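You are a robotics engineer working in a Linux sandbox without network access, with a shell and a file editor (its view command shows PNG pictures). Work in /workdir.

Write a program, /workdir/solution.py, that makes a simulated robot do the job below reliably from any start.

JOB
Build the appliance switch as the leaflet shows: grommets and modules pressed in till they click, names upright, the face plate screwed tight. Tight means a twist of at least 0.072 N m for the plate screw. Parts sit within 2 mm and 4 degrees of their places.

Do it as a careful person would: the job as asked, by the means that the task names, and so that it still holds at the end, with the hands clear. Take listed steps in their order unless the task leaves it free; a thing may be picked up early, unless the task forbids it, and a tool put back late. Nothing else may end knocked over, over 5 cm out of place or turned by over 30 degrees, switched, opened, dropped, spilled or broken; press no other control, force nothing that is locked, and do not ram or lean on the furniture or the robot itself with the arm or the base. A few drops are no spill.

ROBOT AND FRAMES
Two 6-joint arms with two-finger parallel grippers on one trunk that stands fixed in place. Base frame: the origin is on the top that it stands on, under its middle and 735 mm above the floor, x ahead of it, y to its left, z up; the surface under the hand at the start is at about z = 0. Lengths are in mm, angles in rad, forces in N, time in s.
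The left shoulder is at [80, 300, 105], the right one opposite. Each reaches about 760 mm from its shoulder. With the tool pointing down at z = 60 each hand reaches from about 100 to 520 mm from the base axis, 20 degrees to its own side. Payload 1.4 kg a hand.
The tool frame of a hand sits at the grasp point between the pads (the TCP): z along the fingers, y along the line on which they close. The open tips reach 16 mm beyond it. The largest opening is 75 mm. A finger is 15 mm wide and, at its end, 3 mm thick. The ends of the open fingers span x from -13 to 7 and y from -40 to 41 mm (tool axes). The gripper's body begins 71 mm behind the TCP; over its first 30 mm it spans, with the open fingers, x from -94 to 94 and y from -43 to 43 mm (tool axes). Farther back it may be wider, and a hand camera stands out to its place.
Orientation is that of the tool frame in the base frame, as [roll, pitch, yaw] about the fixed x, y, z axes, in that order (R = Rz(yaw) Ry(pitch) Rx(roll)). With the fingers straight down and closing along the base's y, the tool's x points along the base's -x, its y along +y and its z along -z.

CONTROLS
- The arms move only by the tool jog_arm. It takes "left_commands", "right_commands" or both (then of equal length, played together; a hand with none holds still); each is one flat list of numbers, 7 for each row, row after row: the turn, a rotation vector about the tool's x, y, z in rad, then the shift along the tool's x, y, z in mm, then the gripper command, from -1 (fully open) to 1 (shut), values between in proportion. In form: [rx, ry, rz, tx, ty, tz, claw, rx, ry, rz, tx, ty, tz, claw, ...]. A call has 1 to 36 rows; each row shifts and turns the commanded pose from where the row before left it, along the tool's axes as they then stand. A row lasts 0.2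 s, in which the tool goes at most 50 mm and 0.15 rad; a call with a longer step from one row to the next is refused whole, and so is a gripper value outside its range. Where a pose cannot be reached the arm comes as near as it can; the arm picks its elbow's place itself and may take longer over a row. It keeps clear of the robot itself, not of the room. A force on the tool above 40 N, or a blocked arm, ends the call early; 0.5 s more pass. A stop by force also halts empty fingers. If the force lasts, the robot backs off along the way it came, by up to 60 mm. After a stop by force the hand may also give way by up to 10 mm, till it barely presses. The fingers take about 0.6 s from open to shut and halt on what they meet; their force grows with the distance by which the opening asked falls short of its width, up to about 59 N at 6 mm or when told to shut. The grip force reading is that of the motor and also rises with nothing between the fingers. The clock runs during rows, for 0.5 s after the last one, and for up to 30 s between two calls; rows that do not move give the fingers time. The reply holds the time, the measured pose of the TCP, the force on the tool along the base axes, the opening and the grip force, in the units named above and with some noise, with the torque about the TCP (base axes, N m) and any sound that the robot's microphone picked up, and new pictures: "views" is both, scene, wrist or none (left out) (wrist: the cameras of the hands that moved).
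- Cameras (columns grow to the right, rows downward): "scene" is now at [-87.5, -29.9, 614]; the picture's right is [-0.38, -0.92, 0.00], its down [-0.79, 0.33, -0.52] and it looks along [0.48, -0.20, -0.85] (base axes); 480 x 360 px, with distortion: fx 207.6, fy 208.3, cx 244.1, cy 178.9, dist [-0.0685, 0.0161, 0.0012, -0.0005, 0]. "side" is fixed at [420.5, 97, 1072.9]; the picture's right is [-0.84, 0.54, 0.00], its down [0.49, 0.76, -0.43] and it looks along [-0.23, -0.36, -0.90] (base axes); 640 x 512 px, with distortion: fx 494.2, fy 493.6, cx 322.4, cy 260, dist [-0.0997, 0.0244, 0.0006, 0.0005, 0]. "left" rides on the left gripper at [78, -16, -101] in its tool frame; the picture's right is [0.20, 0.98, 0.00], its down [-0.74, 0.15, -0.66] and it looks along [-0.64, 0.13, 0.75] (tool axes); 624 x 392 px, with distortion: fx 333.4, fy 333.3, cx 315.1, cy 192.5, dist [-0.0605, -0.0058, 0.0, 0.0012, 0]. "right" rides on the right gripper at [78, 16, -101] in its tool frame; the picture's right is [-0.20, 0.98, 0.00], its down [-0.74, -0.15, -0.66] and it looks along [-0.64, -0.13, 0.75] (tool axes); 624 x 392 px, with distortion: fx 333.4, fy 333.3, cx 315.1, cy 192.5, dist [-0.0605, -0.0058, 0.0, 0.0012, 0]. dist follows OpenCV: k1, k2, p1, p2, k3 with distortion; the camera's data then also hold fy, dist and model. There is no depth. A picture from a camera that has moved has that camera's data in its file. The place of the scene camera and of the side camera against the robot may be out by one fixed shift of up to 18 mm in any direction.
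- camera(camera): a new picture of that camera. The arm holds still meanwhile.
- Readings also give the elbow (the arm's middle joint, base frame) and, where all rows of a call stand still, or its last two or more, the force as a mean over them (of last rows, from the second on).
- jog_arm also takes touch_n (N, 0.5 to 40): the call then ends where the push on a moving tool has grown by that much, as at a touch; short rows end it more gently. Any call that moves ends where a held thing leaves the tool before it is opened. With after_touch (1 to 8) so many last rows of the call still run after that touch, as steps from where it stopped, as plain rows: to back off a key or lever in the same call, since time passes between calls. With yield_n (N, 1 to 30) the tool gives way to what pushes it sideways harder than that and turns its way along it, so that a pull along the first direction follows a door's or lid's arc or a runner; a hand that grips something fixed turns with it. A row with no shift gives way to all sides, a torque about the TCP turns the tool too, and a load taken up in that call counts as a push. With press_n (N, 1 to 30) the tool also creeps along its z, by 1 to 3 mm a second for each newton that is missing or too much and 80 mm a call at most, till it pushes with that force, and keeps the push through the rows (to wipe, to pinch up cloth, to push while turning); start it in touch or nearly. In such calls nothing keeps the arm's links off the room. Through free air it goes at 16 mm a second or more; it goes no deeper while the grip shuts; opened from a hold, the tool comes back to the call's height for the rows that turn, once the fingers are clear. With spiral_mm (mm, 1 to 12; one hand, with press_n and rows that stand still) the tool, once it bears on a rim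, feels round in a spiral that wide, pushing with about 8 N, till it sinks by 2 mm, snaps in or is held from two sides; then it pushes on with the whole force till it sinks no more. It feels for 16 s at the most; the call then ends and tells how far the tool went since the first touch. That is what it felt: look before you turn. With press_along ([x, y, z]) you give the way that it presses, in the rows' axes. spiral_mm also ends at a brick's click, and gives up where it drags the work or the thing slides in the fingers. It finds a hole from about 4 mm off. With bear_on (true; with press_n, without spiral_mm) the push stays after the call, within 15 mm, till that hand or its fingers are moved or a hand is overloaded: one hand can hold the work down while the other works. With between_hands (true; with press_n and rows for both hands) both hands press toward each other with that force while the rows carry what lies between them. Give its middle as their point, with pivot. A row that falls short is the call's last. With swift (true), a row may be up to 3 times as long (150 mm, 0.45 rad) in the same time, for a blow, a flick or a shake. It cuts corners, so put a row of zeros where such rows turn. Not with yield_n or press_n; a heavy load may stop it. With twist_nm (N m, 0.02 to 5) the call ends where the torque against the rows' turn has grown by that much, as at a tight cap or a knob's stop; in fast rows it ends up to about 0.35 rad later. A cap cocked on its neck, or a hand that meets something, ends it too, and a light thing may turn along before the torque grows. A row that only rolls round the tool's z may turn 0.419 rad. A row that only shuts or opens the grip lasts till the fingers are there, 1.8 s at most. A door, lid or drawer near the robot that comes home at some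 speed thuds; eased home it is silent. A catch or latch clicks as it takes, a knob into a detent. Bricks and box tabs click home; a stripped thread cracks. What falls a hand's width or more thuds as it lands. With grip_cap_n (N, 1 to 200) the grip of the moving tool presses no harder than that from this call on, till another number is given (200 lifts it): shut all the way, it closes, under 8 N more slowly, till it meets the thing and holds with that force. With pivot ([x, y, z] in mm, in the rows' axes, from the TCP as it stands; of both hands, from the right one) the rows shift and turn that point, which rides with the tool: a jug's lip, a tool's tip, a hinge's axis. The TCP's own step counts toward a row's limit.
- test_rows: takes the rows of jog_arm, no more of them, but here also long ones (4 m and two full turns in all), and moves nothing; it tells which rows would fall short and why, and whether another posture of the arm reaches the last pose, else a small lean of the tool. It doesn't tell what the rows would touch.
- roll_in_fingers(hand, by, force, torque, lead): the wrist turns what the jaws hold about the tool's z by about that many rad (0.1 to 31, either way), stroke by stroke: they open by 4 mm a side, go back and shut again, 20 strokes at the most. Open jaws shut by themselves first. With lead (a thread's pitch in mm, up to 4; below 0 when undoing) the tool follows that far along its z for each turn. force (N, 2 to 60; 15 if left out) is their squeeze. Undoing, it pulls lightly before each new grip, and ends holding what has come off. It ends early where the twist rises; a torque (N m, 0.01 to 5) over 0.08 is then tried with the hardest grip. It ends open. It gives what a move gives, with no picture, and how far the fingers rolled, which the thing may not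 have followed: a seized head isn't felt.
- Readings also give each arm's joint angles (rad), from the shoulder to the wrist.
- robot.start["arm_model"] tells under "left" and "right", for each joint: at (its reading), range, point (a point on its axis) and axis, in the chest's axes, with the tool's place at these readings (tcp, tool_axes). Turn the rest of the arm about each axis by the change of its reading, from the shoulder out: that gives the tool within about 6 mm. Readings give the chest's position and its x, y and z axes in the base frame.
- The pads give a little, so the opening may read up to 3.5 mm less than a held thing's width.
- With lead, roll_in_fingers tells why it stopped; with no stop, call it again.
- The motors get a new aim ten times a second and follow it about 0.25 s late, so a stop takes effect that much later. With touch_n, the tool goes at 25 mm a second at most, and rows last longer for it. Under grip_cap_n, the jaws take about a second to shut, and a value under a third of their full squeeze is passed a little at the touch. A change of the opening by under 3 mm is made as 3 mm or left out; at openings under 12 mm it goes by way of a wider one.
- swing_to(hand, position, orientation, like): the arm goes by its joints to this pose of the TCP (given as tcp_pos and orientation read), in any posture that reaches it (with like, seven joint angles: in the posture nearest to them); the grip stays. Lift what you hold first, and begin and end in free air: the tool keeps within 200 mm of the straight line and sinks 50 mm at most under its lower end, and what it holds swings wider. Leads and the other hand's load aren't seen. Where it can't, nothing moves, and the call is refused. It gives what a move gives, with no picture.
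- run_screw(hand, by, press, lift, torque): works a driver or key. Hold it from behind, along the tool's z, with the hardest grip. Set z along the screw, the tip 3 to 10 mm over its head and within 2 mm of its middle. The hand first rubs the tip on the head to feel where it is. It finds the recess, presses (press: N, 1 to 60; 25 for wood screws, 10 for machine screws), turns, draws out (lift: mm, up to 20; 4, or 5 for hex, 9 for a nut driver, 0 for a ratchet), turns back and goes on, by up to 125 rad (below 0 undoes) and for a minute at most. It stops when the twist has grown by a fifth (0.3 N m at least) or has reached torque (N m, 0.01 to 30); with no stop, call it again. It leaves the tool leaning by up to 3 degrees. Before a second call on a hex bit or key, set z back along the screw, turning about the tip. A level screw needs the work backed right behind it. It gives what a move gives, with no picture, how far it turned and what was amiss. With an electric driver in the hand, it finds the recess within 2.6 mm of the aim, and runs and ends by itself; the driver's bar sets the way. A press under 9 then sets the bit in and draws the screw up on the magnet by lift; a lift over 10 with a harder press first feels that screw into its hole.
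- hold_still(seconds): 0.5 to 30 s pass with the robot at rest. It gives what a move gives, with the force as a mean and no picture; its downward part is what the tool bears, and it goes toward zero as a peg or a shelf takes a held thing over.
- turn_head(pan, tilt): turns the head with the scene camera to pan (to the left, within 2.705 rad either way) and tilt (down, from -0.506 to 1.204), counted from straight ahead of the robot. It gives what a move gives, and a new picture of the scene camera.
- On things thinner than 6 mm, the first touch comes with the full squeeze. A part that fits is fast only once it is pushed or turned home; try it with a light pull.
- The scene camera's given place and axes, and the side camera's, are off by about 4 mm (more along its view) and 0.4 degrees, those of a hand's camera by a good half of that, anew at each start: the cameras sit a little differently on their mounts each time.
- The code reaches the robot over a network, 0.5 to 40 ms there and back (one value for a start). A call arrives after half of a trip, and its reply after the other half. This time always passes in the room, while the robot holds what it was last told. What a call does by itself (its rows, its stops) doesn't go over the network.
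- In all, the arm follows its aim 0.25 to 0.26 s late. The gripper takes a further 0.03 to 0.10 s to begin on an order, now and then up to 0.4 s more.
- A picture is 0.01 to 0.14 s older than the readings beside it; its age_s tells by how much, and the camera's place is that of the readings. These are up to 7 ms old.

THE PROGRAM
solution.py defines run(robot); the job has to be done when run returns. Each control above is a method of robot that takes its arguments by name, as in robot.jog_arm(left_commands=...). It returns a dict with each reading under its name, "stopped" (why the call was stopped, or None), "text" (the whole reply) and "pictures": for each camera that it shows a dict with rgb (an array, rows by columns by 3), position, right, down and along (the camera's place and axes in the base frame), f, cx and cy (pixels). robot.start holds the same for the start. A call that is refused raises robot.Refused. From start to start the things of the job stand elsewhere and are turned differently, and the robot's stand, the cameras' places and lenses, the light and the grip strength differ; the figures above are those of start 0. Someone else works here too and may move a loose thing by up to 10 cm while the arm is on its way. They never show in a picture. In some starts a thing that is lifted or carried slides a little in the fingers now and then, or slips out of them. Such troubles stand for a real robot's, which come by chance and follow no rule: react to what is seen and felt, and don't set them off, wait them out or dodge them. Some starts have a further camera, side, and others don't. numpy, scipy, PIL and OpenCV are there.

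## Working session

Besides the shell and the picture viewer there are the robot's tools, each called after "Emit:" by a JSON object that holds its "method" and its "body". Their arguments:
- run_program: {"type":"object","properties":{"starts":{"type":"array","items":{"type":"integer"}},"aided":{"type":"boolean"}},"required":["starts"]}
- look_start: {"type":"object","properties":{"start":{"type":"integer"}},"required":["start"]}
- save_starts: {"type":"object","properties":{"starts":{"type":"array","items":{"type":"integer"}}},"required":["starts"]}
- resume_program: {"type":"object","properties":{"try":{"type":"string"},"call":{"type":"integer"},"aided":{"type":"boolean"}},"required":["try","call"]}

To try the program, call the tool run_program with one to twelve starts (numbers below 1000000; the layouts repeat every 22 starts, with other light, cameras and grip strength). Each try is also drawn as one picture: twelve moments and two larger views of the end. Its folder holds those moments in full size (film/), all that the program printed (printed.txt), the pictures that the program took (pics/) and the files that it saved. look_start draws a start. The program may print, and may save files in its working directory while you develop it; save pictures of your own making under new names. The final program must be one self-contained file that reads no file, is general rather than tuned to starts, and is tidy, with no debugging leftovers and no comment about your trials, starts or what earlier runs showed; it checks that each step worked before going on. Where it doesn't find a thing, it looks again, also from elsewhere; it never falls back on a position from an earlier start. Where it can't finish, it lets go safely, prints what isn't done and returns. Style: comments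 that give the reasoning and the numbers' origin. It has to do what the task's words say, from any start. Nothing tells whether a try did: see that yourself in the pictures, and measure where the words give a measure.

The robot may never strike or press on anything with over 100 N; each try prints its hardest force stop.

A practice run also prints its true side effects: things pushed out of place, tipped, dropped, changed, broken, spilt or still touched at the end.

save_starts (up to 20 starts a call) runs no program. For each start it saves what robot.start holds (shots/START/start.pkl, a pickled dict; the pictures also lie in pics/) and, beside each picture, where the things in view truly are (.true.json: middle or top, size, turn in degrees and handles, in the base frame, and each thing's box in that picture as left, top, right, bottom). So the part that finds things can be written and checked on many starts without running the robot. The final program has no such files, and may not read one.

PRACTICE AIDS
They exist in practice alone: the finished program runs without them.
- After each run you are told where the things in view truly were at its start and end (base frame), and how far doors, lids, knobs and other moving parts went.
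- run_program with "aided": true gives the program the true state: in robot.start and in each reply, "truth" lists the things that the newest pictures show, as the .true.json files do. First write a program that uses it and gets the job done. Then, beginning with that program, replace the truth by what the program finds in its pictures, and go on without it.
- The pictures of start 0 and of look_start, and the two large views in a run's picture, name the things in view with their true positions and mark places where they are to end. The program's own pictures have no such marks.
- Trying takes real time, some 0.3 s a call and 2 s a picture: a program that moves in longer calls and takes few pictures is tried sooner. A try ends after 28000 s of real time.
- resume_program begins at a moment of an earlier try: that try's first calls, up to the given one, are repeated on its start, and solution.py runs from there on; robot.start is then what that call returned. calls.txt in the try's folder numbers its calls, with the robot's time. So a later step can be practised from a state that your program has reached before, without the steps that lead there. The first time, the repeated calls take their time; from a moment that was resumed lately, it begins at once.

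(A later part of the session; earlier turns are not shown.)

```bash
cd /workdir; cat mk.sh; wc -l src/*.py; ls runs | tail -20; cat src/g_build.py
```

```text
#!/bin/bash
cd /workdir; rm -f resume.txt; [ -n "$1" ] && echo "$1" > resume.txt
cat src/*.py dev.py dev2.py > solution.py; python3 -c "exec(open('/workdir/solution.py').read())" && python3 -m pyflakes <(cat src/*.py) 2>/dev/null; date
   88 src/a_geometry.py
  312 src/b_arm.py
  209 src/c_vision.py
  160 src/d_shapes.py
  168 src/e_eye.py
  285 src/f_table.py
  606 src/g_build.py
 1828 total
034_start79
034_start80
034_start81
034_start82
034_start83
035_start72
036_start72
037_start84
037_start85
037_start86
037_start87
037_start88
037_start89
037_start90
037_start91
037_start92
037_start93
037_start94
037_start95
038_start94


# ---------------------------------------------------------------------------------------------
# The job
# ---------------------------------------------------------------------------------------------

SCREW_SLOTS = (20, -20)     # y of the screws in their block
SCREW_FOOT = 11             # the height of their feet there
SCREW_PROUD = 5             # how far a head stands over the plate before it is turned
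PITCH = 0.8                 # of an M5 thread
TWIST = 0.08                # N m: the 0.072 asked for, and a margin


class Step:
    """A part and its seat in the box's frame; entry is the height at which it starts to go in.

    Parts are held with the camera looking along their -y, so for a part that is alike either way
    round the seat's yaw says from which side the hand comes.
    """

    def __init__(self, title, kind, seat, entry, name=None):
        self.title, self.kind, self.seat, self.entry, self.name = title, kind, seat, entry, name
        # How deep below the entry it may catch: a screw has to find the plate's hole and the post's.
        self.rims = (0, THICK) if kind is SCREWS else (0,)
        self.home = None            # where the part was taken from
        self.last = None            # where it left the fingers
        self.astray = None          # the part, if it has been seen to lie amiss since
        self.misses = 0             # how often it has stood on a rim
        self.shift = np.zeros(2)    # by how much its aim is changed for that
        self.error = np.zeros(3)    # by how much pictures misplace it in this grip
        self.presses = 0
        self.turned = 0.0           # rad by which a screw has been turned in

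    def stood(self, high, ray):
        """For a part that stands on a rim and shows so high over it. A picture leaves a part's
        distance open, so what is amiss in height is amiss along the line of sight. Besides, the
        next tries go round in a widening spiral."""
        count = self.misses % 12
        self.shift = 0.45 * np.sqrt(count) * heading(2.4 * count)           # the golden angle leaves no gaps
        if self.kind is PLATES:
            self.error = np.clip(self.error[2] + high, 0, 1.8) * ray
        else:                       # a chamfer may have let it in a little, so this is less sure
            self.shift += 0.7 * np.clip(high, -2, 2) * ray[:2]

    def caught(self, off):
        """For a tilted plate. The window's edge at its high end lies on a module, so the plate
        belongs farther that way, by about its play."""
        self.shift = np.clip(self.shift + 0.7 * np.array([-off[4], off[3]]) / np.linalg.norm(off[3:5]), -2, 2)


def leaflet_steps():
    """The leaflet's steps, up to the screws standing in their holes."""
    # The fingers slope outward on the side away from the camera: that side faces the box's middle.
    steps = [Step(f"{side} grommet", GROMMETS, flat(*hole, FLOOR - FLANGE[0], yaw), FLOOR)
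             for side, hole, yaw in zip(("left", "right"), HOLES, (0, np.pi))]
    steps += [Step(f"{side} yoke", YOKES, flat(x, 0, LEDGE, np.pi), RIM - 1)
              for side, x in zip(("top", "bottom"), ROWS)]
    # A row is filled toward the camera, so that no neighbour hides the next window.
    top = LEDGE + THICK
    for x, names in zip(ROWS, np.reshape(list(COLOURS), (2, 4)).tolist()):
        steps += [Step(f"{name} module", MODULES, flat(x, y, top - BEZEL[0]), top, name)
                  for y, name in zip(WINDOWS[::-1], names[::-1])]
    # A seated plate measures a third of a millimetre off the box's middle.
    steps += [Step("face plate", PLATES, flat(-0.35, -0.25, RIM, np.pi), top - BEZEL[0] + BEZEL[1])]
    return steps + [Step(f"{side} screw", SCREWS, flat(0, y, RIM - 3, np.pi / 2 - 0.2), RIM + THICK)
                    for side, y in zip(("left", "right"), POSTS)]


class Builder:
    def __init__(self, robot):
        self.arm = Arm(robot, "right")
        self.eye = Eye(self.arm)
        self.table = Table(self.eye)
        self.steps = leaflet_steps()
        self.step = None            # the one in hand
        self.held = None            # its part's pose in the tool's frame
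        self.doubts = 0             # failures and inspections since it was gripped
        self.slots = list(SCREW_SLOTS)

    def prepare(self):
        self.arm.anchor()
        self.eye.calibrate()
        self.table.survey()

    def persist(self, step, advance, tries=12):
        """Calls advance until it says that the step is done, and gets clear after each failure."""
        self.step, failures = step, 0
        for _ in range(5 * tries):
            try:
                if advance():
                    return
            except (Failed, self.arm.robot.Refused) as trouble:
                print(f"{step.title}: {trouble}")
                failures += 1
                self.get_clear()
                if failures == tries:
                    break
                self.doubts += 1
        raise Failed(f"{step.title}: given up")

    def fit_part(self, step):
        def advance():
            """Does what is next, going by what the fingers hold and the camera sees."""
            if self.holds() and self.doubts >= 5 and step.kind is not SCREWS:
                self.put_back()                     # the next grip may be a better one
            elif self.holds():
                if self.doubts % 2:                 # after a failure, unless that was of an inspection
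                    self.inspect()
                self.insert()
            elif step.last is not None and self.sits():
                return True
            elif step.kind is SCREWS:
                self.pick_screw()
            else:
                self.pick()

        self.arm.heard = ""
        self.persist(step, advance)
        if step.kind is not SCREWS:
            self.table.built = Shape((self.table.built, np.eye(4)), (step.kind.shape, step.seat))
        if step.name:
            self.table.names.remove(step.name)

    def grips(self):
        """Whether the opening suits the part. The pads give, so it reads up to 3.5 mm too narrow."""
        return self.arm.claw == 1 and -3.6 < self.arm.opening - self.step.kind.width < 1.5

    def holds(self):
        return self.held is not None and self.grips()

    def part(self):
        return self.arm.tool @ self.held

    def rise(self, height=105):
        arm = self.arm
        if arm.tool[2, 3] < height - 5:
            arm.move(arm.leaned(moved(arm.tool, z=12)), pace=10, learn=False)
            arm.move(arm.leaned(at_height(arm.tool, max(height, arm.tool[2, 3]))), learn=False)
        arm.anchor()

    def get_clear(self):
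        """After a failure. A part may also slip out on the way up, so that is tried again."""
        arm = self.arm
        for attempt in range(4):
            if self.held is not None and not self.grips():
                self.step.last, self.held = self.part(), None
            try:
                if attempt > 1:                     # by the shoulder alone, which is always in range
                    arm.sink(-30)
                return self.rise()
            except (Failed, arm.robot.Refused) as trouble:
                print(f"On the way up: {trouble}")
        raise Failed("the hand does not come clear")

    def let_go(self, room):
        self.step.last, self.held = self.part(), None
        self.arm.grip(self.step.kind.width + 2 * room)
        self.rise(110)

    def put_back(self):
        """Sets the held part down where it was taken from."""
        arm, step = self.arm, self.step
        down = arm.leaned(step.home @ inverse(self.held))
        arm.travel(moved(down, z=25))
        arm.move(moved(down, z=3), pace=10)
        arm.sink(arm.tool[2, 3] - down[2, 3] + 1.5)
        self.let_go(5)
        step.last = None

    # ----- taking parts -----

    def grasps(self, thing):
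        """All ways to take a thing, the plainest first: (cost, its pose, the tool's in that, opening).

        The thing's frame is turned so that the camera looks along its y.
        """
        arm, kind = self.arm, thing.kind
        bearing = np.arctan2(*(thing.pose[:2, 3] - arm.axis)[::-1])
        # Only on the rack can the fingertips reach below a part.
        tips = kind.tips if abs(thing.pose[2, 3] - RAILS) < 9 else max(kind.tips, 2.5)
        sides = (-1, 1) if kind is MODULES else (-1,)
        leans = (-0.4, -0.25, -0.1, 0, 0.1, 0.2, 0.3, 0.4, 0.5, 0.6)
        # A lean across the pads tips the part as they shut, which a screw in its hole won't do.
        cants = (0,) if kind is SCREWS else (0, -0.08, 0.08, -0.16, 0.16)
        # Close to the arm's foot the hand stays to one side, and one finger draws the part over.
        asides = (0, -7, 7, -13, 13) if kind in SMALL and arm.reach(thing.pose) < 170 else (0,)
        options = []
        for k, side, lean, cant, aside, room in itertools.product(
                range(kind.turns), sides, leans, cants, asides, (7, 4.5)):
            T = thing.pose @ flat(yaw=2 * np.pi * k / kind.turns)
            hold = hand_at(aside, 0, tips, side * np.pi / 2, lean) @ pose(rotation=turn([cant, 0, 0]))
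            cost = (abs(wrap(yaw_of(T) + side * np.pi / 2 - bearing)) + 3 * (side > 0) + 0.4 * (7 - room)
                    + 4 * abs(lean - 0.3 * (kind is SCREWS)) + 15 * abs(cant) + 0.2 * abs(aside))
            options.append((cost, T, hold @ pose((0, 0, -TIPS)), min(75, kind.width + 2 * (room + abs(aside)))))
        return sorted(options, key=lambda option: option[0])

    def plan_grasp(self, thing):
        """The plainest grasp that is in reach and clear of everything else: (hold, opening)."""
        arm, blocks = self.arm, self.table.work().blocks + self.table.obstacles(but=thing)
        best, plan = -np.inf, None
        for cost, T, hold, opening in self.grasps(thing):
            if -cost < best:
                break
            if arm.joints_for(T @ hold, margin=0.035) is None:
                continue
            try:
                way = arm.way_out(T @ hold, 105)
                way += [pose((a[:3, 3] + b[:3, 3]) / 2, b[:3, :3]) for a, b in zip(way, way[1:])]
                # A move ends up to 3 mm off, so each millimetre less than that weighs heavily.
                merit = min(clearance(np.vstack([arm.outline(tool, opening) for tool in way]), blocks) - 3.5, 0) - cost
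                if merit > best and arm.keeps_off_itself(T @ hold):
                    best, plan = merit, (T, hold, opening)
            except Failed:
                continue
        if plan is None:
            raise Failed(f"the {thing.kind.name} is out of reach")
        thing.pose = plan[0]
        self.arm.ask(plan[2])
        return plan[1]

    def shut_on(self, T):
        """Grips the part at T, and works out how it lies then: flat pads square it and centre it."""
        arm, kind, before = self.arm, self.step.kind, self.arm.opening
        arm.grip(0)
        if not self.grips():
            opening = arm.opening
            arm.grip(before)
            raise Failed(f"the fingers shut to {opening} mm, which is no {kind.name}")
        held = inverse(arm.tool) @ T
        pinch = apply(held, (0, 0, kind.tips + 4)) * [1, 0, 1]
        held[:3, :3] = turn(np.cross(held[:3, 0], [0, np.sign(held[1, 0]), 0])) @ held[:3, :3]
        self.held = pose(pinch, held[:3, :3]) @ pose((0, 0, -kind.tips - 4))
        self.doubts, self.step.error = 0, np.zeros(3)
        if self.step.home is None:
            self.step.home = self.part()

    def pick(self):
        """Comes down in stages and looks again at each, since the part may be moved meanwhile."""
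        arm, table, step, kind = self.arm, self.table, self.step, self.step.kind
        if step.last is not None and not step.astray and kind in FLAT:
            step.astray = table.find_fallen(kind, step.last)
        thing = step.astray or table.find(kind, step.name)
        hold = self.plan_grasp(thing)
        arm.travel(moved(thing.pose @ hold, z=45))
        view = self.eye.look()
        table.confirm(thing, view, 30 if kind in FLAT else 15)
        if kind in SMALL:
            table.scan(view, SMALL)
        hold = self.plan_grasp(thing)
        over = arm.leaned(moved(thing.pose @ hold, z=kind.size[2] - kind.tips + 8))
        if np.linalg.norm(gap(over, arm.tool)[3:]) > 0.5:
            arm.travel(over)
        else:
            arm.move(over)
        table.confirm(thing, self.eye.look(), 6)
        if step.name and not step.astray and table.choose(kind, step.name) is not thing:
            raise Failed("from close by, the module has another colour")
        grasp = arm.leaned(thing.pose @ hold)
        arm.move(at_height(grasp, (grasp[2, 3] + over[2, 3]) / 2), moved(grasp, z=1), pace=15)
        # A grip that is too deep would stand on the yoke before the module has clicked.
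        for _ in range(3):
            arm.level((thing.pose @ hold)[2, 3])
            table.confirm(thing, self.eye.look(), 3)
            if abs(gap(thing.pose @ hold, arm.tool)[2]) < 1.2:
                break
        self.shut_on(thing.pose)
        table.forget(thing)
        step.last = step.astray = None
        if not self.nearly_home():
            tilt = tilt_of(thing.pose)
            arm.move(arm.leaned(moved(arm.tool, z=30 + 70 * tilt)), pace=20, learn=False)
            if tilt > 0.04:                         # its low edge would catch on the way
                arm.move(arm.leaned(flat(*self.part()[:3, 3], yaw_of(self.part())) @ inverse(self.held)), pace=20)
            arm.anchor()
            self.find_held(self.eye.look())

    def pick_screw(self):
        """Takes the next screw by its head. The block's edges show where it stands."""
        arm, table = self.arm, self.table
        if not self.slots:
            raise Failed("no screw is left in the block")
        block = table.find(BLOCKS)
        block.pose = flat(*block.pose[:3, 3], wrap(yaw_of(block.pose) - yaw_of(table.layout), np.pi)
                          + yaw_of(table.layout))
        screw = Thing(SCREWS, block.pose @ pose((0, self.slots[0], SCREW_FOOT)))
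        hold = self.plan_grasp(screw)
        slot = inverse(block.pose) @ screw.pose
        arm.travel(moved(screw.pose @ hold, z=40))
        table.confirm(block, self.eye.look(), 15)
        arm.move(arm.leaned(moved(block.pose @ slot @ hold, z=12)))
< truncated lines 323-335 >
...      arm.move(arm.leaned(moved(arm.tool, z=12)), pace=6, learn=False)
        arm.move(arm.leaned(moved(arm.tool, z=28)), pace=15, learn=False)
        arm.anchor()
        self.inspect()

    def fit_held(self, view, slide, spread):
        """Fits the part in the fingers. Gives the match and the part's pose in the tool's frame."""
        kind = self.step.kind
        if not self.holds():
            raise Failed(f"the {kind.name} has left the fingers")
        pinch = pose((0, 0, kind.tips + 4))         # it can only swing about the pads
        fit = Fit(view, Shape((kind.shape, inverse(pinch))), self.part() @ pinch @ from_step(np.array(slide, float)),
                  spread, front=self.table.work())
        return fit.match, inverse(self.arm.tool) @ fit.pose @ inverse(pinch)

    def find_held(self, view):
        """Finds the part in the fingers, where it may have slid or swung. This takes a plain
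        background: over the box there are too many edges to mistake for its own."""
        crooked, spread = (0,), [0.5, 1, 1.5, 0.03, 0.015, 0.015]
        if self.step.kind is SCREWS:
            # The pads leave a part no play across them, but a screw's head is too low to be squared.
            crooked, spread = (0, -0.1, 0.1), [0.3, 0.6, 0.6, 0.1, 0.1, 0.01]
            view.show_brass()
        match, held = 0, None
        for slides in ([(0, 0, 0, 0, b, 0) for b in crooked],
                       itertools.product([0], (0, -3, 3), (0, -3, -6), (0, -0.15, 0.15, -0.3, 0.3), crooked, [0])):
            best = max((self.fit_held(view, slide, spread) for slide in slides), key=lambda fit: fit[0])
            if best[0] > match + 0.08:
                match, held = best
            if match > 0.78:
                break
        if match < 0.66:
            raise Failed(f"the {self.step.kind.name} does not show in the fingers as it was taken")
        self.held = held

    def inspect(self):
        """Looks at the held part afresh, over the place that it came from, each time a little
        differently. A screw does not show against wood: it goes where the modules lay."""
        arm, change = self.arm, self.doubts % 3
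        if self.step.kind is SCREWS:
            bearing = 0.15 * change - 1.2
            arm.travel(hand_at(*(arm.axis + 240 * heading(bearing)), 105, bearing))
        else:
            arm.travel(moved(self.step.home @ inverse(self.held), z=45 + 5 * change))
        self.find_held(self.eye.look())
        self.doubts += self.doubts % 2

    # ----- putting them in -----

    def see_box(self, view, part):
        """The box's pose as this view has it. Close up that beats the calibration by a millimetre."""
        eye, built, front = self.eye, self.table.built, Shape((self.step.kind.shape, part))

        def best(guesses, spread, reaches):
            return max((Fit(view, built, T, [spread] * 3 + [spread / 250] * 3, reaches, front) for T in guesses),
                       key=lambda fit: fit.match)

        fit = best([eye.box], 1.5, (6, 4, 3, 2))
        if fit.match < 0.78:                        # it may have been pushed, by the hand or by someone
            other = best([eye.box] + box_places(view, built, eye.box), 3, (10, 8, 6, 4, 3, 2))
            fit = other if other.match > fit.match + 0.05 else fit
        if fit.match < 0.55 or apart(fit.pose, eye.box) > 10:
            self.rise(120)
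            eye.find_box_again(built)
            raise Failed("the box was not where it had been")
        if apart(fit.pose, eye.box) > 3:
            eye.box = flat(*fit.pose[:2, 3], 0, yaw_of(fit.pose))
        return fit.pose

    def see_entry(self, touching=False):
        """Looks at the held part and the box. Gives the pose at which the part starts to go in."""
        view, kind = self.eye.look(), self.step.kind
        # A long part may be swung by what it touches; a small one stays, and hardly shows then.
        # A screw does not show against the brass plate at all.
        if kind in FLAT or (kind in SMALL and not touching):
            match, held = self.fit_held(view, np.zeros(6), [0.15, 0.3, 0.8, 0.03 if touching else 0.01, 0.005, 0.005])
            if match > 0.72:
                self.held = held
            elif match < 0.45:
                raise Failed(f"the {kind.name} has shifted in the fingers")
        elif not self.holds():
            raise Failed(f"the {kind.name} has left the fingers")
        return moved(self.see_box(view, self.part()) @ at_height(self.step.seat, self.step.entry), *self.step.error)

    def ray(self):
        """The line of sight to the held part, scaled to a height of 1."""
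        ray = self.part()[:3, 3] - (self.arm.tool @ self.eye.mount)[:3, 3]
        return ray / ray[2]

    def carry_over(self, T):
        """Brings the held part over a pose in the box's frame, to 14 mm above its entry."""
        over = at_height(self.eye.box @ T, self.step.entry + 14) @ inverse(self.held)
        self.arm.travel(over, 85 + max(self.step.kind.tips, 8) + TIPS)

    def feel_plate(self):
        """So little shows of a held screw that its distance is out by up to 3 mm. Setting its foot
        on the plate, beside the hole, settles that."""
        step = self.step
        self.carry_over(moved(step.seat, y=-0.15 * step.seat[1, 3]))
        step.error = np.zeros(3)
        entry = self.see_entry()
        self.arm.sink(self.part()[2, 3] - entry[2, 3] + 5, self.held[:3, 3])
        step.error = gap(self.part(), self.see_entry(touching=True))[2] * self.ray()
        self.rise()

    def line_up(self):
        """Settles the held part over its entry, looking again until that changes nothing."""
        arm, step = self.arm, self.step
        self.carry_over(step.seat)
        depth = 0.7 * step.rims[-1]                 # its arc has to pass all rims; the last is the tightest
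        for round_ in range(4):
            entry, before = self.see_entry(), arm.aim
            arm.settle(moved(entry, *step.shift, -depth) @ inverse(self.held), self.held[:3, 3],
                       0.35 if step.kind is SCREWS else 0.45, 8 + depth, round_ == 0)
            if arm.aim is before:
                break
        return entry

    def enter(self, entry, depth):
        """Lowers the held part past a rim. The arm gives, so only a picture tells if it did.
        Gives the entry as last seen, or None if the part stands on the rim."""
        arm, step, foot = self.arm, self.step, self.held[:3, 3]
        arm.sink(self.part()[2, 3] - entry[2, 3] + depth + step.kind.inside + 2.5, foot)
        for rubs in (False, True):
            if rubs:                                # on the hole's wall, perhaps: a light push
                arm.ramp(arm.q + arm.sag + arm.lag_for([0, 0, -7], foot), 4)
            entry = self.see_entry(touching=True)
            off = gap(self.part(), entry)
            tilted = step.kind in FLAT and np.linalg.norm(off[3:5]) > 0.035
            if off[2] + depth < -step.kind.inside and not tilted:
                return entry
        if tilted and step.kind is PLATES:
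            step.caught(off)
        else:
            step.stood(off[2] + depth, self.ray())
        step.misses += 1
        if step.misses % 4 == 0:
            raise Failed("it keeps standing on the rim")
        self.rise()

    def press(self, seated, forces):
        """Pushes harder and harder, straight down, until there is a click."""
        arm, foot = self.arm, self.held[:3, 3]
        for force in forces:
            q = arm.joints_for(at_height(seated, arm.tool[2, 3]), arm.q)
            if q is None or (self.step.kind.clicks and "snap" in arm.heard):
                break
            arm.ramp(q + arm.sag + arm.lag_for([0, 0, -force], foot), 3)
        arm.ramp(arm.q + arm.sag, 3)

    def nearly_home(self):
        """Whether the held part is in its hole and only wants a harder push."""
        step, part = self.step, self.part()
        return step.kind.clicks and apart(part, self.eye.box @ step.seat) < 5 and part[2, 3] < step.entry - 2.5

    def insert(self):
        arm, step, kind = self.arm, self.step, self.step.kind
        if kind is SCREWS and step.misses % 4 == 0:
            self.feel_plate()
        if self.nearly_home():
            entry = self.see_entry(touching=True)
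        else:
            entry = self.line_up()
            for depth in step.rims:
                entry = self.enter(entry, depth)
                if entry is None:
                    return
        step.presses += 1
        if kind in (PLATES, SCREWS):
            # The modules guide the plate down the last 4 mm, and the post holds a screw upright.
            arm.ramp(arm.q + arm.sag, 2)
            return self.let_go(1.5 if kind is PLATES else 5.5)
        # From here on the part is not to be pulled: the box would come up with it.
        try:
            seated = moved(entry, z=step.seat[2, 3] - step.entry) @ inverse(self.held)
            arm.move(seated, pace=8, learn=False)
            self.press(seated, range(11, 36, 4) if kind.clicks else [5])
        finally:
            self.let_go(3)

    def sits(self):
        """Whether the part that has left the fingers is home. If it lies amiss, that is noted."""
        step, kind = self.step, self.step.kind
        seat = self.eye.box @ step.seat
        step.astray = None
        # A frame that lies off along its bars still fits most edges, so it must have been let go here.
        if apart(step.last, seat) > (6 if kind in FLAT else 25):
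            return False
        if kind is SCREWS:
            return step.presses > 0                 # it was seen to go in, and is felt when turned
        if kind.clicks and "snap" in self.arm.heard:
            return True
        for yaw in (None, -0.9, 0.9):
            if yaw is not None:
                self.arm.travel(hand_at(*seat[:2, 3], 110, yaw_of(self.eye.box) + yaw))
            view = self.eye.look()
            box = self.see_box(view, seat)
            fits = [Fit(view, kind.shape, moved(box @ step.seat, z=high), [2, 2, 3, 0.04, 0.04, 0.05],
                        front=Shape((self.table.built, box))) for high in (0, 4, 8, 12, 17)]
            fit = max(fits, key=lambda fit: fit.match + 0.05 * (fit is fits[0]))
            if fit.match < (0.83 if kind in FLAT else SURE - 0.06):     # the box's edges mimic a frame's
                continue
            off = gap(fit.pose, box @ step.seat)
            # 2 mm and 4 degrees are allowed; a picture is good to half of that, and less in height.
            if np.linalg.norm(off[:2]) < 2.2 and off[2] < 2.8 and abs(off[3:]).max() < (0.06 if kind.clicks else 0.03):
                if not kind.clicks:
                    return True
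                if step.presses >= 3:
                    print(f"{step.title}: in its place after three hard pushes, but no click was heard")
                    return True
            step.astray = Thing(kind, fit.pose)
        if step.astray and kind is PLATES and tilt_of(step.astray.pose) > 0.04:
            step.caught(gap(step.astray.pose, seat))
        print(f"{step.title}: it is not home yet")
        return False

    # ----- tightening -----

    def tighten(self):
        """Turns a screw in by its head, stroke by stroke, until the twist is reached."""
        arm, step = self.arm, self.step
        arm.ask(22)
        seat = self.eye.box @ step.seat
        first, last = yaw_of(self.eye.box) + 1.3, yaw_of(self.eye.box) - 1.3
        arm.travel(hand_at(*seat[:2, 3], 110, (first + last) / 2))
        hole = self.see_box(self.eye.look(), seat) @ at_height(step.seat, step.entry)

        def over(yaw, height):
            return hand_at(*hole[:2, 3], step.entry + TIPS + height, yaw)

        stops = 0
        for _ in range(28):
            proud = SCREW_PROUD - PITCH * step.turned / (2 * np.pi)
            # Fingertips that scrape the plate catch on it, and a seated head is 4 mm high.
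            height = 1 if stops else max(proud, 1)
            if apart(arm.tool, hole) > 7:
                raise Failed("the hand has been pushed off the screw")
            arm.anchor()
            # The hand wanders by millimetres as it rolls back, so it does that high over the plate,
            # and then a little forward, or the wrist's friction would count as twist.
            arm.move(at_height(arm.tool, over(first, height + 8)[2, 3]), over(first + 0.2, height + 8),
                     over(first, height + 6), over(first, height + 1.5))
            arm.level(over(first, height)[2, 3], 0.5)
            arm.grip(0)
            roll = arm.q[5]
            try:
                if not self.grips():
                    raise Failed(f"the fingers shut to {arm.opening} mm, which is no screw's head")
                # A stop may come from the arm's own friction, so it has to come again, and more
                # often if the thread is not yet used up.
                if stops >= (2 if proud < 1 else 5):
                    # A last stroke in which the pads slip leaves all the twist that they can give.
                    arm.move(over(first - 1.2, height), pace=20, learn=False)
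                    return True
                arm.move(over(last, height), learn=False, twist_nm=TWIST)
                stops = 0
            except Failed as trouble:
                if "torque" in str(trouble):
                    stops += 1
                elif "left the tool" not in str(trouble):
                    raise
            finally:
                step.turned += abs(arm.q[5] - roll)
                arm.grip(22)
        raise Failed("the twist does not rise")

    def screw_tight(self):
        """A screw that fails does not keep the other from being tightened."""
        loose = []
        for step in self.steps[-2:]:
            try:
                self.persist(step, self.tighten, 4)
            except Failed:
                loose.append(step.title)
            self.get_clear()
        if loose:
            raise Failed(f"the twist was not reached at the {' and the '.join(loose)}")

    def withdraw(self):
        """Ends with an empty, open hand, over the table and clear of the work."""
        arm = self.arm
        self.get_clear()
        if self.holds():
            self.put_back()
        arm.ask(75)
        arm.travel(hand_at(*(arm.axis + 280 * heading(-1.1)), 140, -1.1), 120)


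def run(robot):
    builder = Builder(robot)
    jobs = [("finding the things", builder.prepare)]
    jobs += [(step.title, partial(builder.fit_part, step)) for step in builder.steps]
    jobs += [("tightening", builder.screw_tight)]
    try:
        while jobs:
            jobs[0][1]()
            jobs.pop(0)
        print("The switch is built.")
    except (Failed, robot.Refused) as trouble:
        print(f"Stopped: {trouble}. Not done: {', '.join(title for title, _ in jobs)}.")
    try:
        builder.withdraw()
    except (Failed, robot.Refused) as trouble:
        print(f"The hand could not be withdrawn: {trouble}")
```

```bash
cd /workdir; cat dev.py | head -120; cat dev2.py | head -120
```

```text
# ---- development wrapper
import pickle,time,traceback,builtins,sys,os
np.set_printoptions(suppress=True,precision=2,linewidth=200)
LOG=[];VIEWS=[];MOVES=[]
class Rec:
    def __init__(s,r): s._r=r; s.start=r.start; s.Refused=r.Refused; s.n=0; s.npic={}
    def __getattr__(s,name):
        f=getattr(s._r,name)
        def call(**kw):
            s.n+=1; rep=f(**kw)
            for k in rep.get('pictures',{}): s.npic[k]=s.npic.get(k,0)+1
            LOG.append((name,{k:v for k,v in kw.items() if 'commands' not in k},{k:v for k,v in rep.items() if k not in('pictures','text')})); return rep
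        return call
_look=Eye.look
def look(s,*a,**k):
    v=_look(s,*a,**k); v.n=len(VIEWS)
    VIEWS.append(dict(side=s.arm.side,call=s.arm.robot.n,k=s.arm.robot.npic[s.arm.side],camera=v.camera,tool=s.arm.tool,q=s.arm.q,opening=s.arm.opening,box=s.box)); return v
Eye.look=look
_send=Arm.send
def send(s,aims,**k):
    q0=s.q; a0=s.aim
    try: _send(s,aims,**k)
    finally: MOVES.append((s.robot.n,q0,a0,s.aim,s.q,s.sag.copy(),len(aims)))
Arm.send=send
def s6(d): return (np.asarray(d)*[1,1,1,1e3,1e3,1e3]).round(1)
T0=time.time()
def note(*a):
    t=next((r['time'] for n,k,r in LOG[::-1] if 'time' in r),0)
    NOTES.write(f'[{len(LOG)} v{len(VIEWS)-1} {t:.0f}s] '+' '.join(f'{x:.2f}' if isinstance(x,float) else str(x) for x in a)+'\n'); NOTES.flush()
_run=run
def run(robot):
    global NOTES
    NOTES=open('notes.txt','w')
    try: _run(Rec(robot))
    except Exception: print(traceback.format_exc()[-1500:]); note(traceback.format_exc())
    finally: pickle.dump(dict(log=LOG,views=VIEWS,moves=MOVES,real=(T0,time.time()),start={k:v for k,v in robot.start.items() if k!='pictures'}),open('log.pkl','wb'))

# ---- tracing
def things(name=''):
    t=next((r['truth'] for n,k,r in LOG[::-1] if r.get('truth')),[]); t=t['things'] if isinstance(t,dict) else t
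    return [x for x in t if name in x['name']]
def trace(cls,name,fmt=None):
    f=getattr(cls,name)
    def g(s,*a,**k):
        try: r=f(s,*a,**k)
        except Failed as e:
            if not getattr(e,'told',0): note('  !!',name,str(e)[:150]); e.told=1
            raise
        if fmt:
            m=fmt(s,r,*a,**k)
            if m is not None: note(' ',name,*m)
        return r
    setattr(cls,name,g)
FITS=[]
_fi=Fit.__init__
def fi(s,view,shape,guess,*a,**k): _fi(s,view,shape,guess,*a,**k); s.guess=guess; FITS.append(s); del FITS[:-8]
Fit.__init__=fi
def fs(f): return (f'{f.match:.2f}/{f.shown:.1f}',s6(gap(f.pose,f.guess)))
def bestfit(n): return fs(max(FITS[-n:],key=lambda f:f.match))
trace(Table,'confirm',lambda s,r,t,v,rad:(t.kind.name,*bestfit(2),t.colours[-1] if t.colours else ''))
trace(Table,'survey',lambda s,r:[f'\n      {t.kind.name} {t.pose[:3,3].round()} {np.degrees(yaw_of(t.pose)):.0f} m{t.match:.2f} '+(f'{min(COLOURS,key=t.unlike)} {min(map(t.unlike,COLOURS)):.2f} n{len(t.colours)}' if t.colours else '') for t in s.things])
trace(Eye,'calibrate',lambda s,r:('off',s.arm.offsets*1e3,'box',s6(to_step(s.box)),'mount',s6(to_step(inverse(MOUNT)@s.mount)),len(s.sightings)))
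trace(Eye,'find_box_again',lambda s,r,*a:(s6(to_step(s.box)),))
trace(Builder,'plan_grasp',lambda s,r,t:(t.pose[:3,3].round(),'yaw %.0f'%np.degrees(wrap(yaw_of(t.pose@r)+np.pi)),'z',(r[:3,2]).round(2),'aside %.0f'%apply(r,(0,0,TIPS))[0],'open %.0f'%(37.5*(1-s.arm.claw)),'room %.1f'%clearance(s.arm.outline(t.pose@r,37.5*(1-s.arm.claw)),s.table.obstacles(t))))
trace(Builder,'shut_on',lambda s,r,t:(s.arm.opening,s.arm.reply['right_grip_force'],'held',s.held[:3,3].round(1),'off',(inverse(s.arm.tool)@t)[1,3]))
_fh=Builder.fit_held; HM=[]
def fit_held(s,view,slide,spread):
    r=_fh(s,view,slide,spread); HM.append(r[0])
    if spread[0]<.2: note('  held',f'{r[0]:.2f}',s6(to_step(inverse(s.held)@r[1])),s.arm.opening)
    return r
Builder.fit_held=fit_held
_sh=Builder.find_held
def find_held(s,view):
    h=s.held; HM.clear()
    try: _sh(s,view)
    except Failed as e: note('  !! find_held',str(e),np.round(sorted(HM)[-3:],2)); e.told=1; raise
    note('  find_held',f'{max(HM):.2f} n{len(HM)}',s6(to_step(inverse(h)@s.held)),s.arm.opening)
Builder.find_held=find_held
_sb=Builder.see_box
def see_box(s,view,part):
    FITS.clear(); VIEWS[-1].update(part=part,step=s.step.title); b=s.eye.box
    try: r=_sb(s,view,part)
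    except Failed as e: note('  !! see_box',str(e),[round(float(f.match),2) for f in FITS]); e.told=1; raise
    note('  see_box',[round(float(f.match),2) for f in FITS],s6(gap(r,b))); return r
Builder.see_box=see_box
trace(Builder,'feel_plate',lambda s,r:(s.step.error,))
trace(Builder,'line_up',lambda s,r,*a:(s6(gap(s.part(),r)),'shift',s.step.shift))
trace(Builder,'see_entry',lambda s,r,**k:(s6(gap(s.part(),r)),) if (s.part()-r)[2,3]<3 else None)
trace(Builder,'enter',lambda s,r,e,d:('on the rim',d) if r is None else None)
trace(Builder,'press',lambda s,r,S,f:(s6(gap(s.arm.tool,S)),s.arm.heard,'F',max(x[2]['right_ft_force'][2] for x in LOG[-4:] if 'right_ft_force' in x[2])))
trace(Builder,'sits',lambda s,r:(r,*(bestfit(5) if FITS and (s.step.kind in FLAT or not r) else ())))
trace(Arm,'send',lambda s,r,*a,**k:('heard',s.reply['heard']) if s.reply.get('heard','snap')!='snap' else ('stroke',s.opening,s.reply['right_grip_force'],'lag %.0f'%((s.aim-s.q-s.sag)[5]*1e3),s.tool[:3,3].round(1)) if 'twist_nm' in k else None)
for n in('pick','insert','pick_screw','tighten','put_back'): trace(Builder,n,lambda s,r,*a:('done',))
_persist=Builder.persist
STATES={}
def persist(s,step,adv,*a,**k):
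    title=('tighten ' if adv.__name__!='advance' else '')+step.title
    if RESUME:
        if title==_title: GO[0]=1
        if GO[0]!=1: return
    def strip(t): return (t.kind.name,{k:v for k,v in t.__dict__.items() if k!='kind'})
    STATES[title]=pickle.dumps(dict(call=s.arm.robot.n+RESUME.get('call',0),arm={k:v for k,v in s.arm.__dict__.items() if k in('offsets','sag','claw','aim','ring')},eye={k:v for k,v in s.eye.__dict__.items() if k!='arm'},things=[strip(t) for t in s.table.things],slots=s.slots,layout=s.table.layout))
    pickle.dump(STATES,open('states.pkl','wb')); note('==',title,'call',s.arm.robot.n+RESUME.get('call',0)); _persist(s,step,adv,*a,**k)
    if RESUME and title==_last: GO[0]=2
Builder.persist=persist
RESUME={}; GO=[0]
if os.path.exists('/workdir/resume.txt'):
    _d,_title,_last=(open('/workdir/resume.txt').read().strip().split('|')+[''])[:3]
    _S=pickle.load(open(f'/workdir/runs/{_d}/states.pkl','rb'))
    RESUME=pickle.loads(_S[_title] if _title in _S else _S['setting the '+_title])
    def prepare(s):
        s.arm.__dict__.update(RESUME['arm']); s.eye.__dict__.update(RESUME['eye']); s.slots=RESUME.get('slots',s.slots); s.table.layout=RESUME.get('layout',s.eye.box)
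        K={k.name:k for k in globals().values() if isinstance(k,Kind)}
        for k,d in RESUME['things']: t=Thing(K[k],None); t.__dict__.update(d); s.table.things.append(t)
    Builder.prepare=prepare
trace(Table,'find_fallen',lambda s,r,k,l:('last',l[:3,3].round(),'->',None if r is None else (r.pose[:3,3].round(),round(np.degrees(yaw_of(r.pose))),round(np.degrees(tilt_of(r.pose)))),[(x['centre'],x['yaw'],x['tilt']) for x in things(k.name)]))
```

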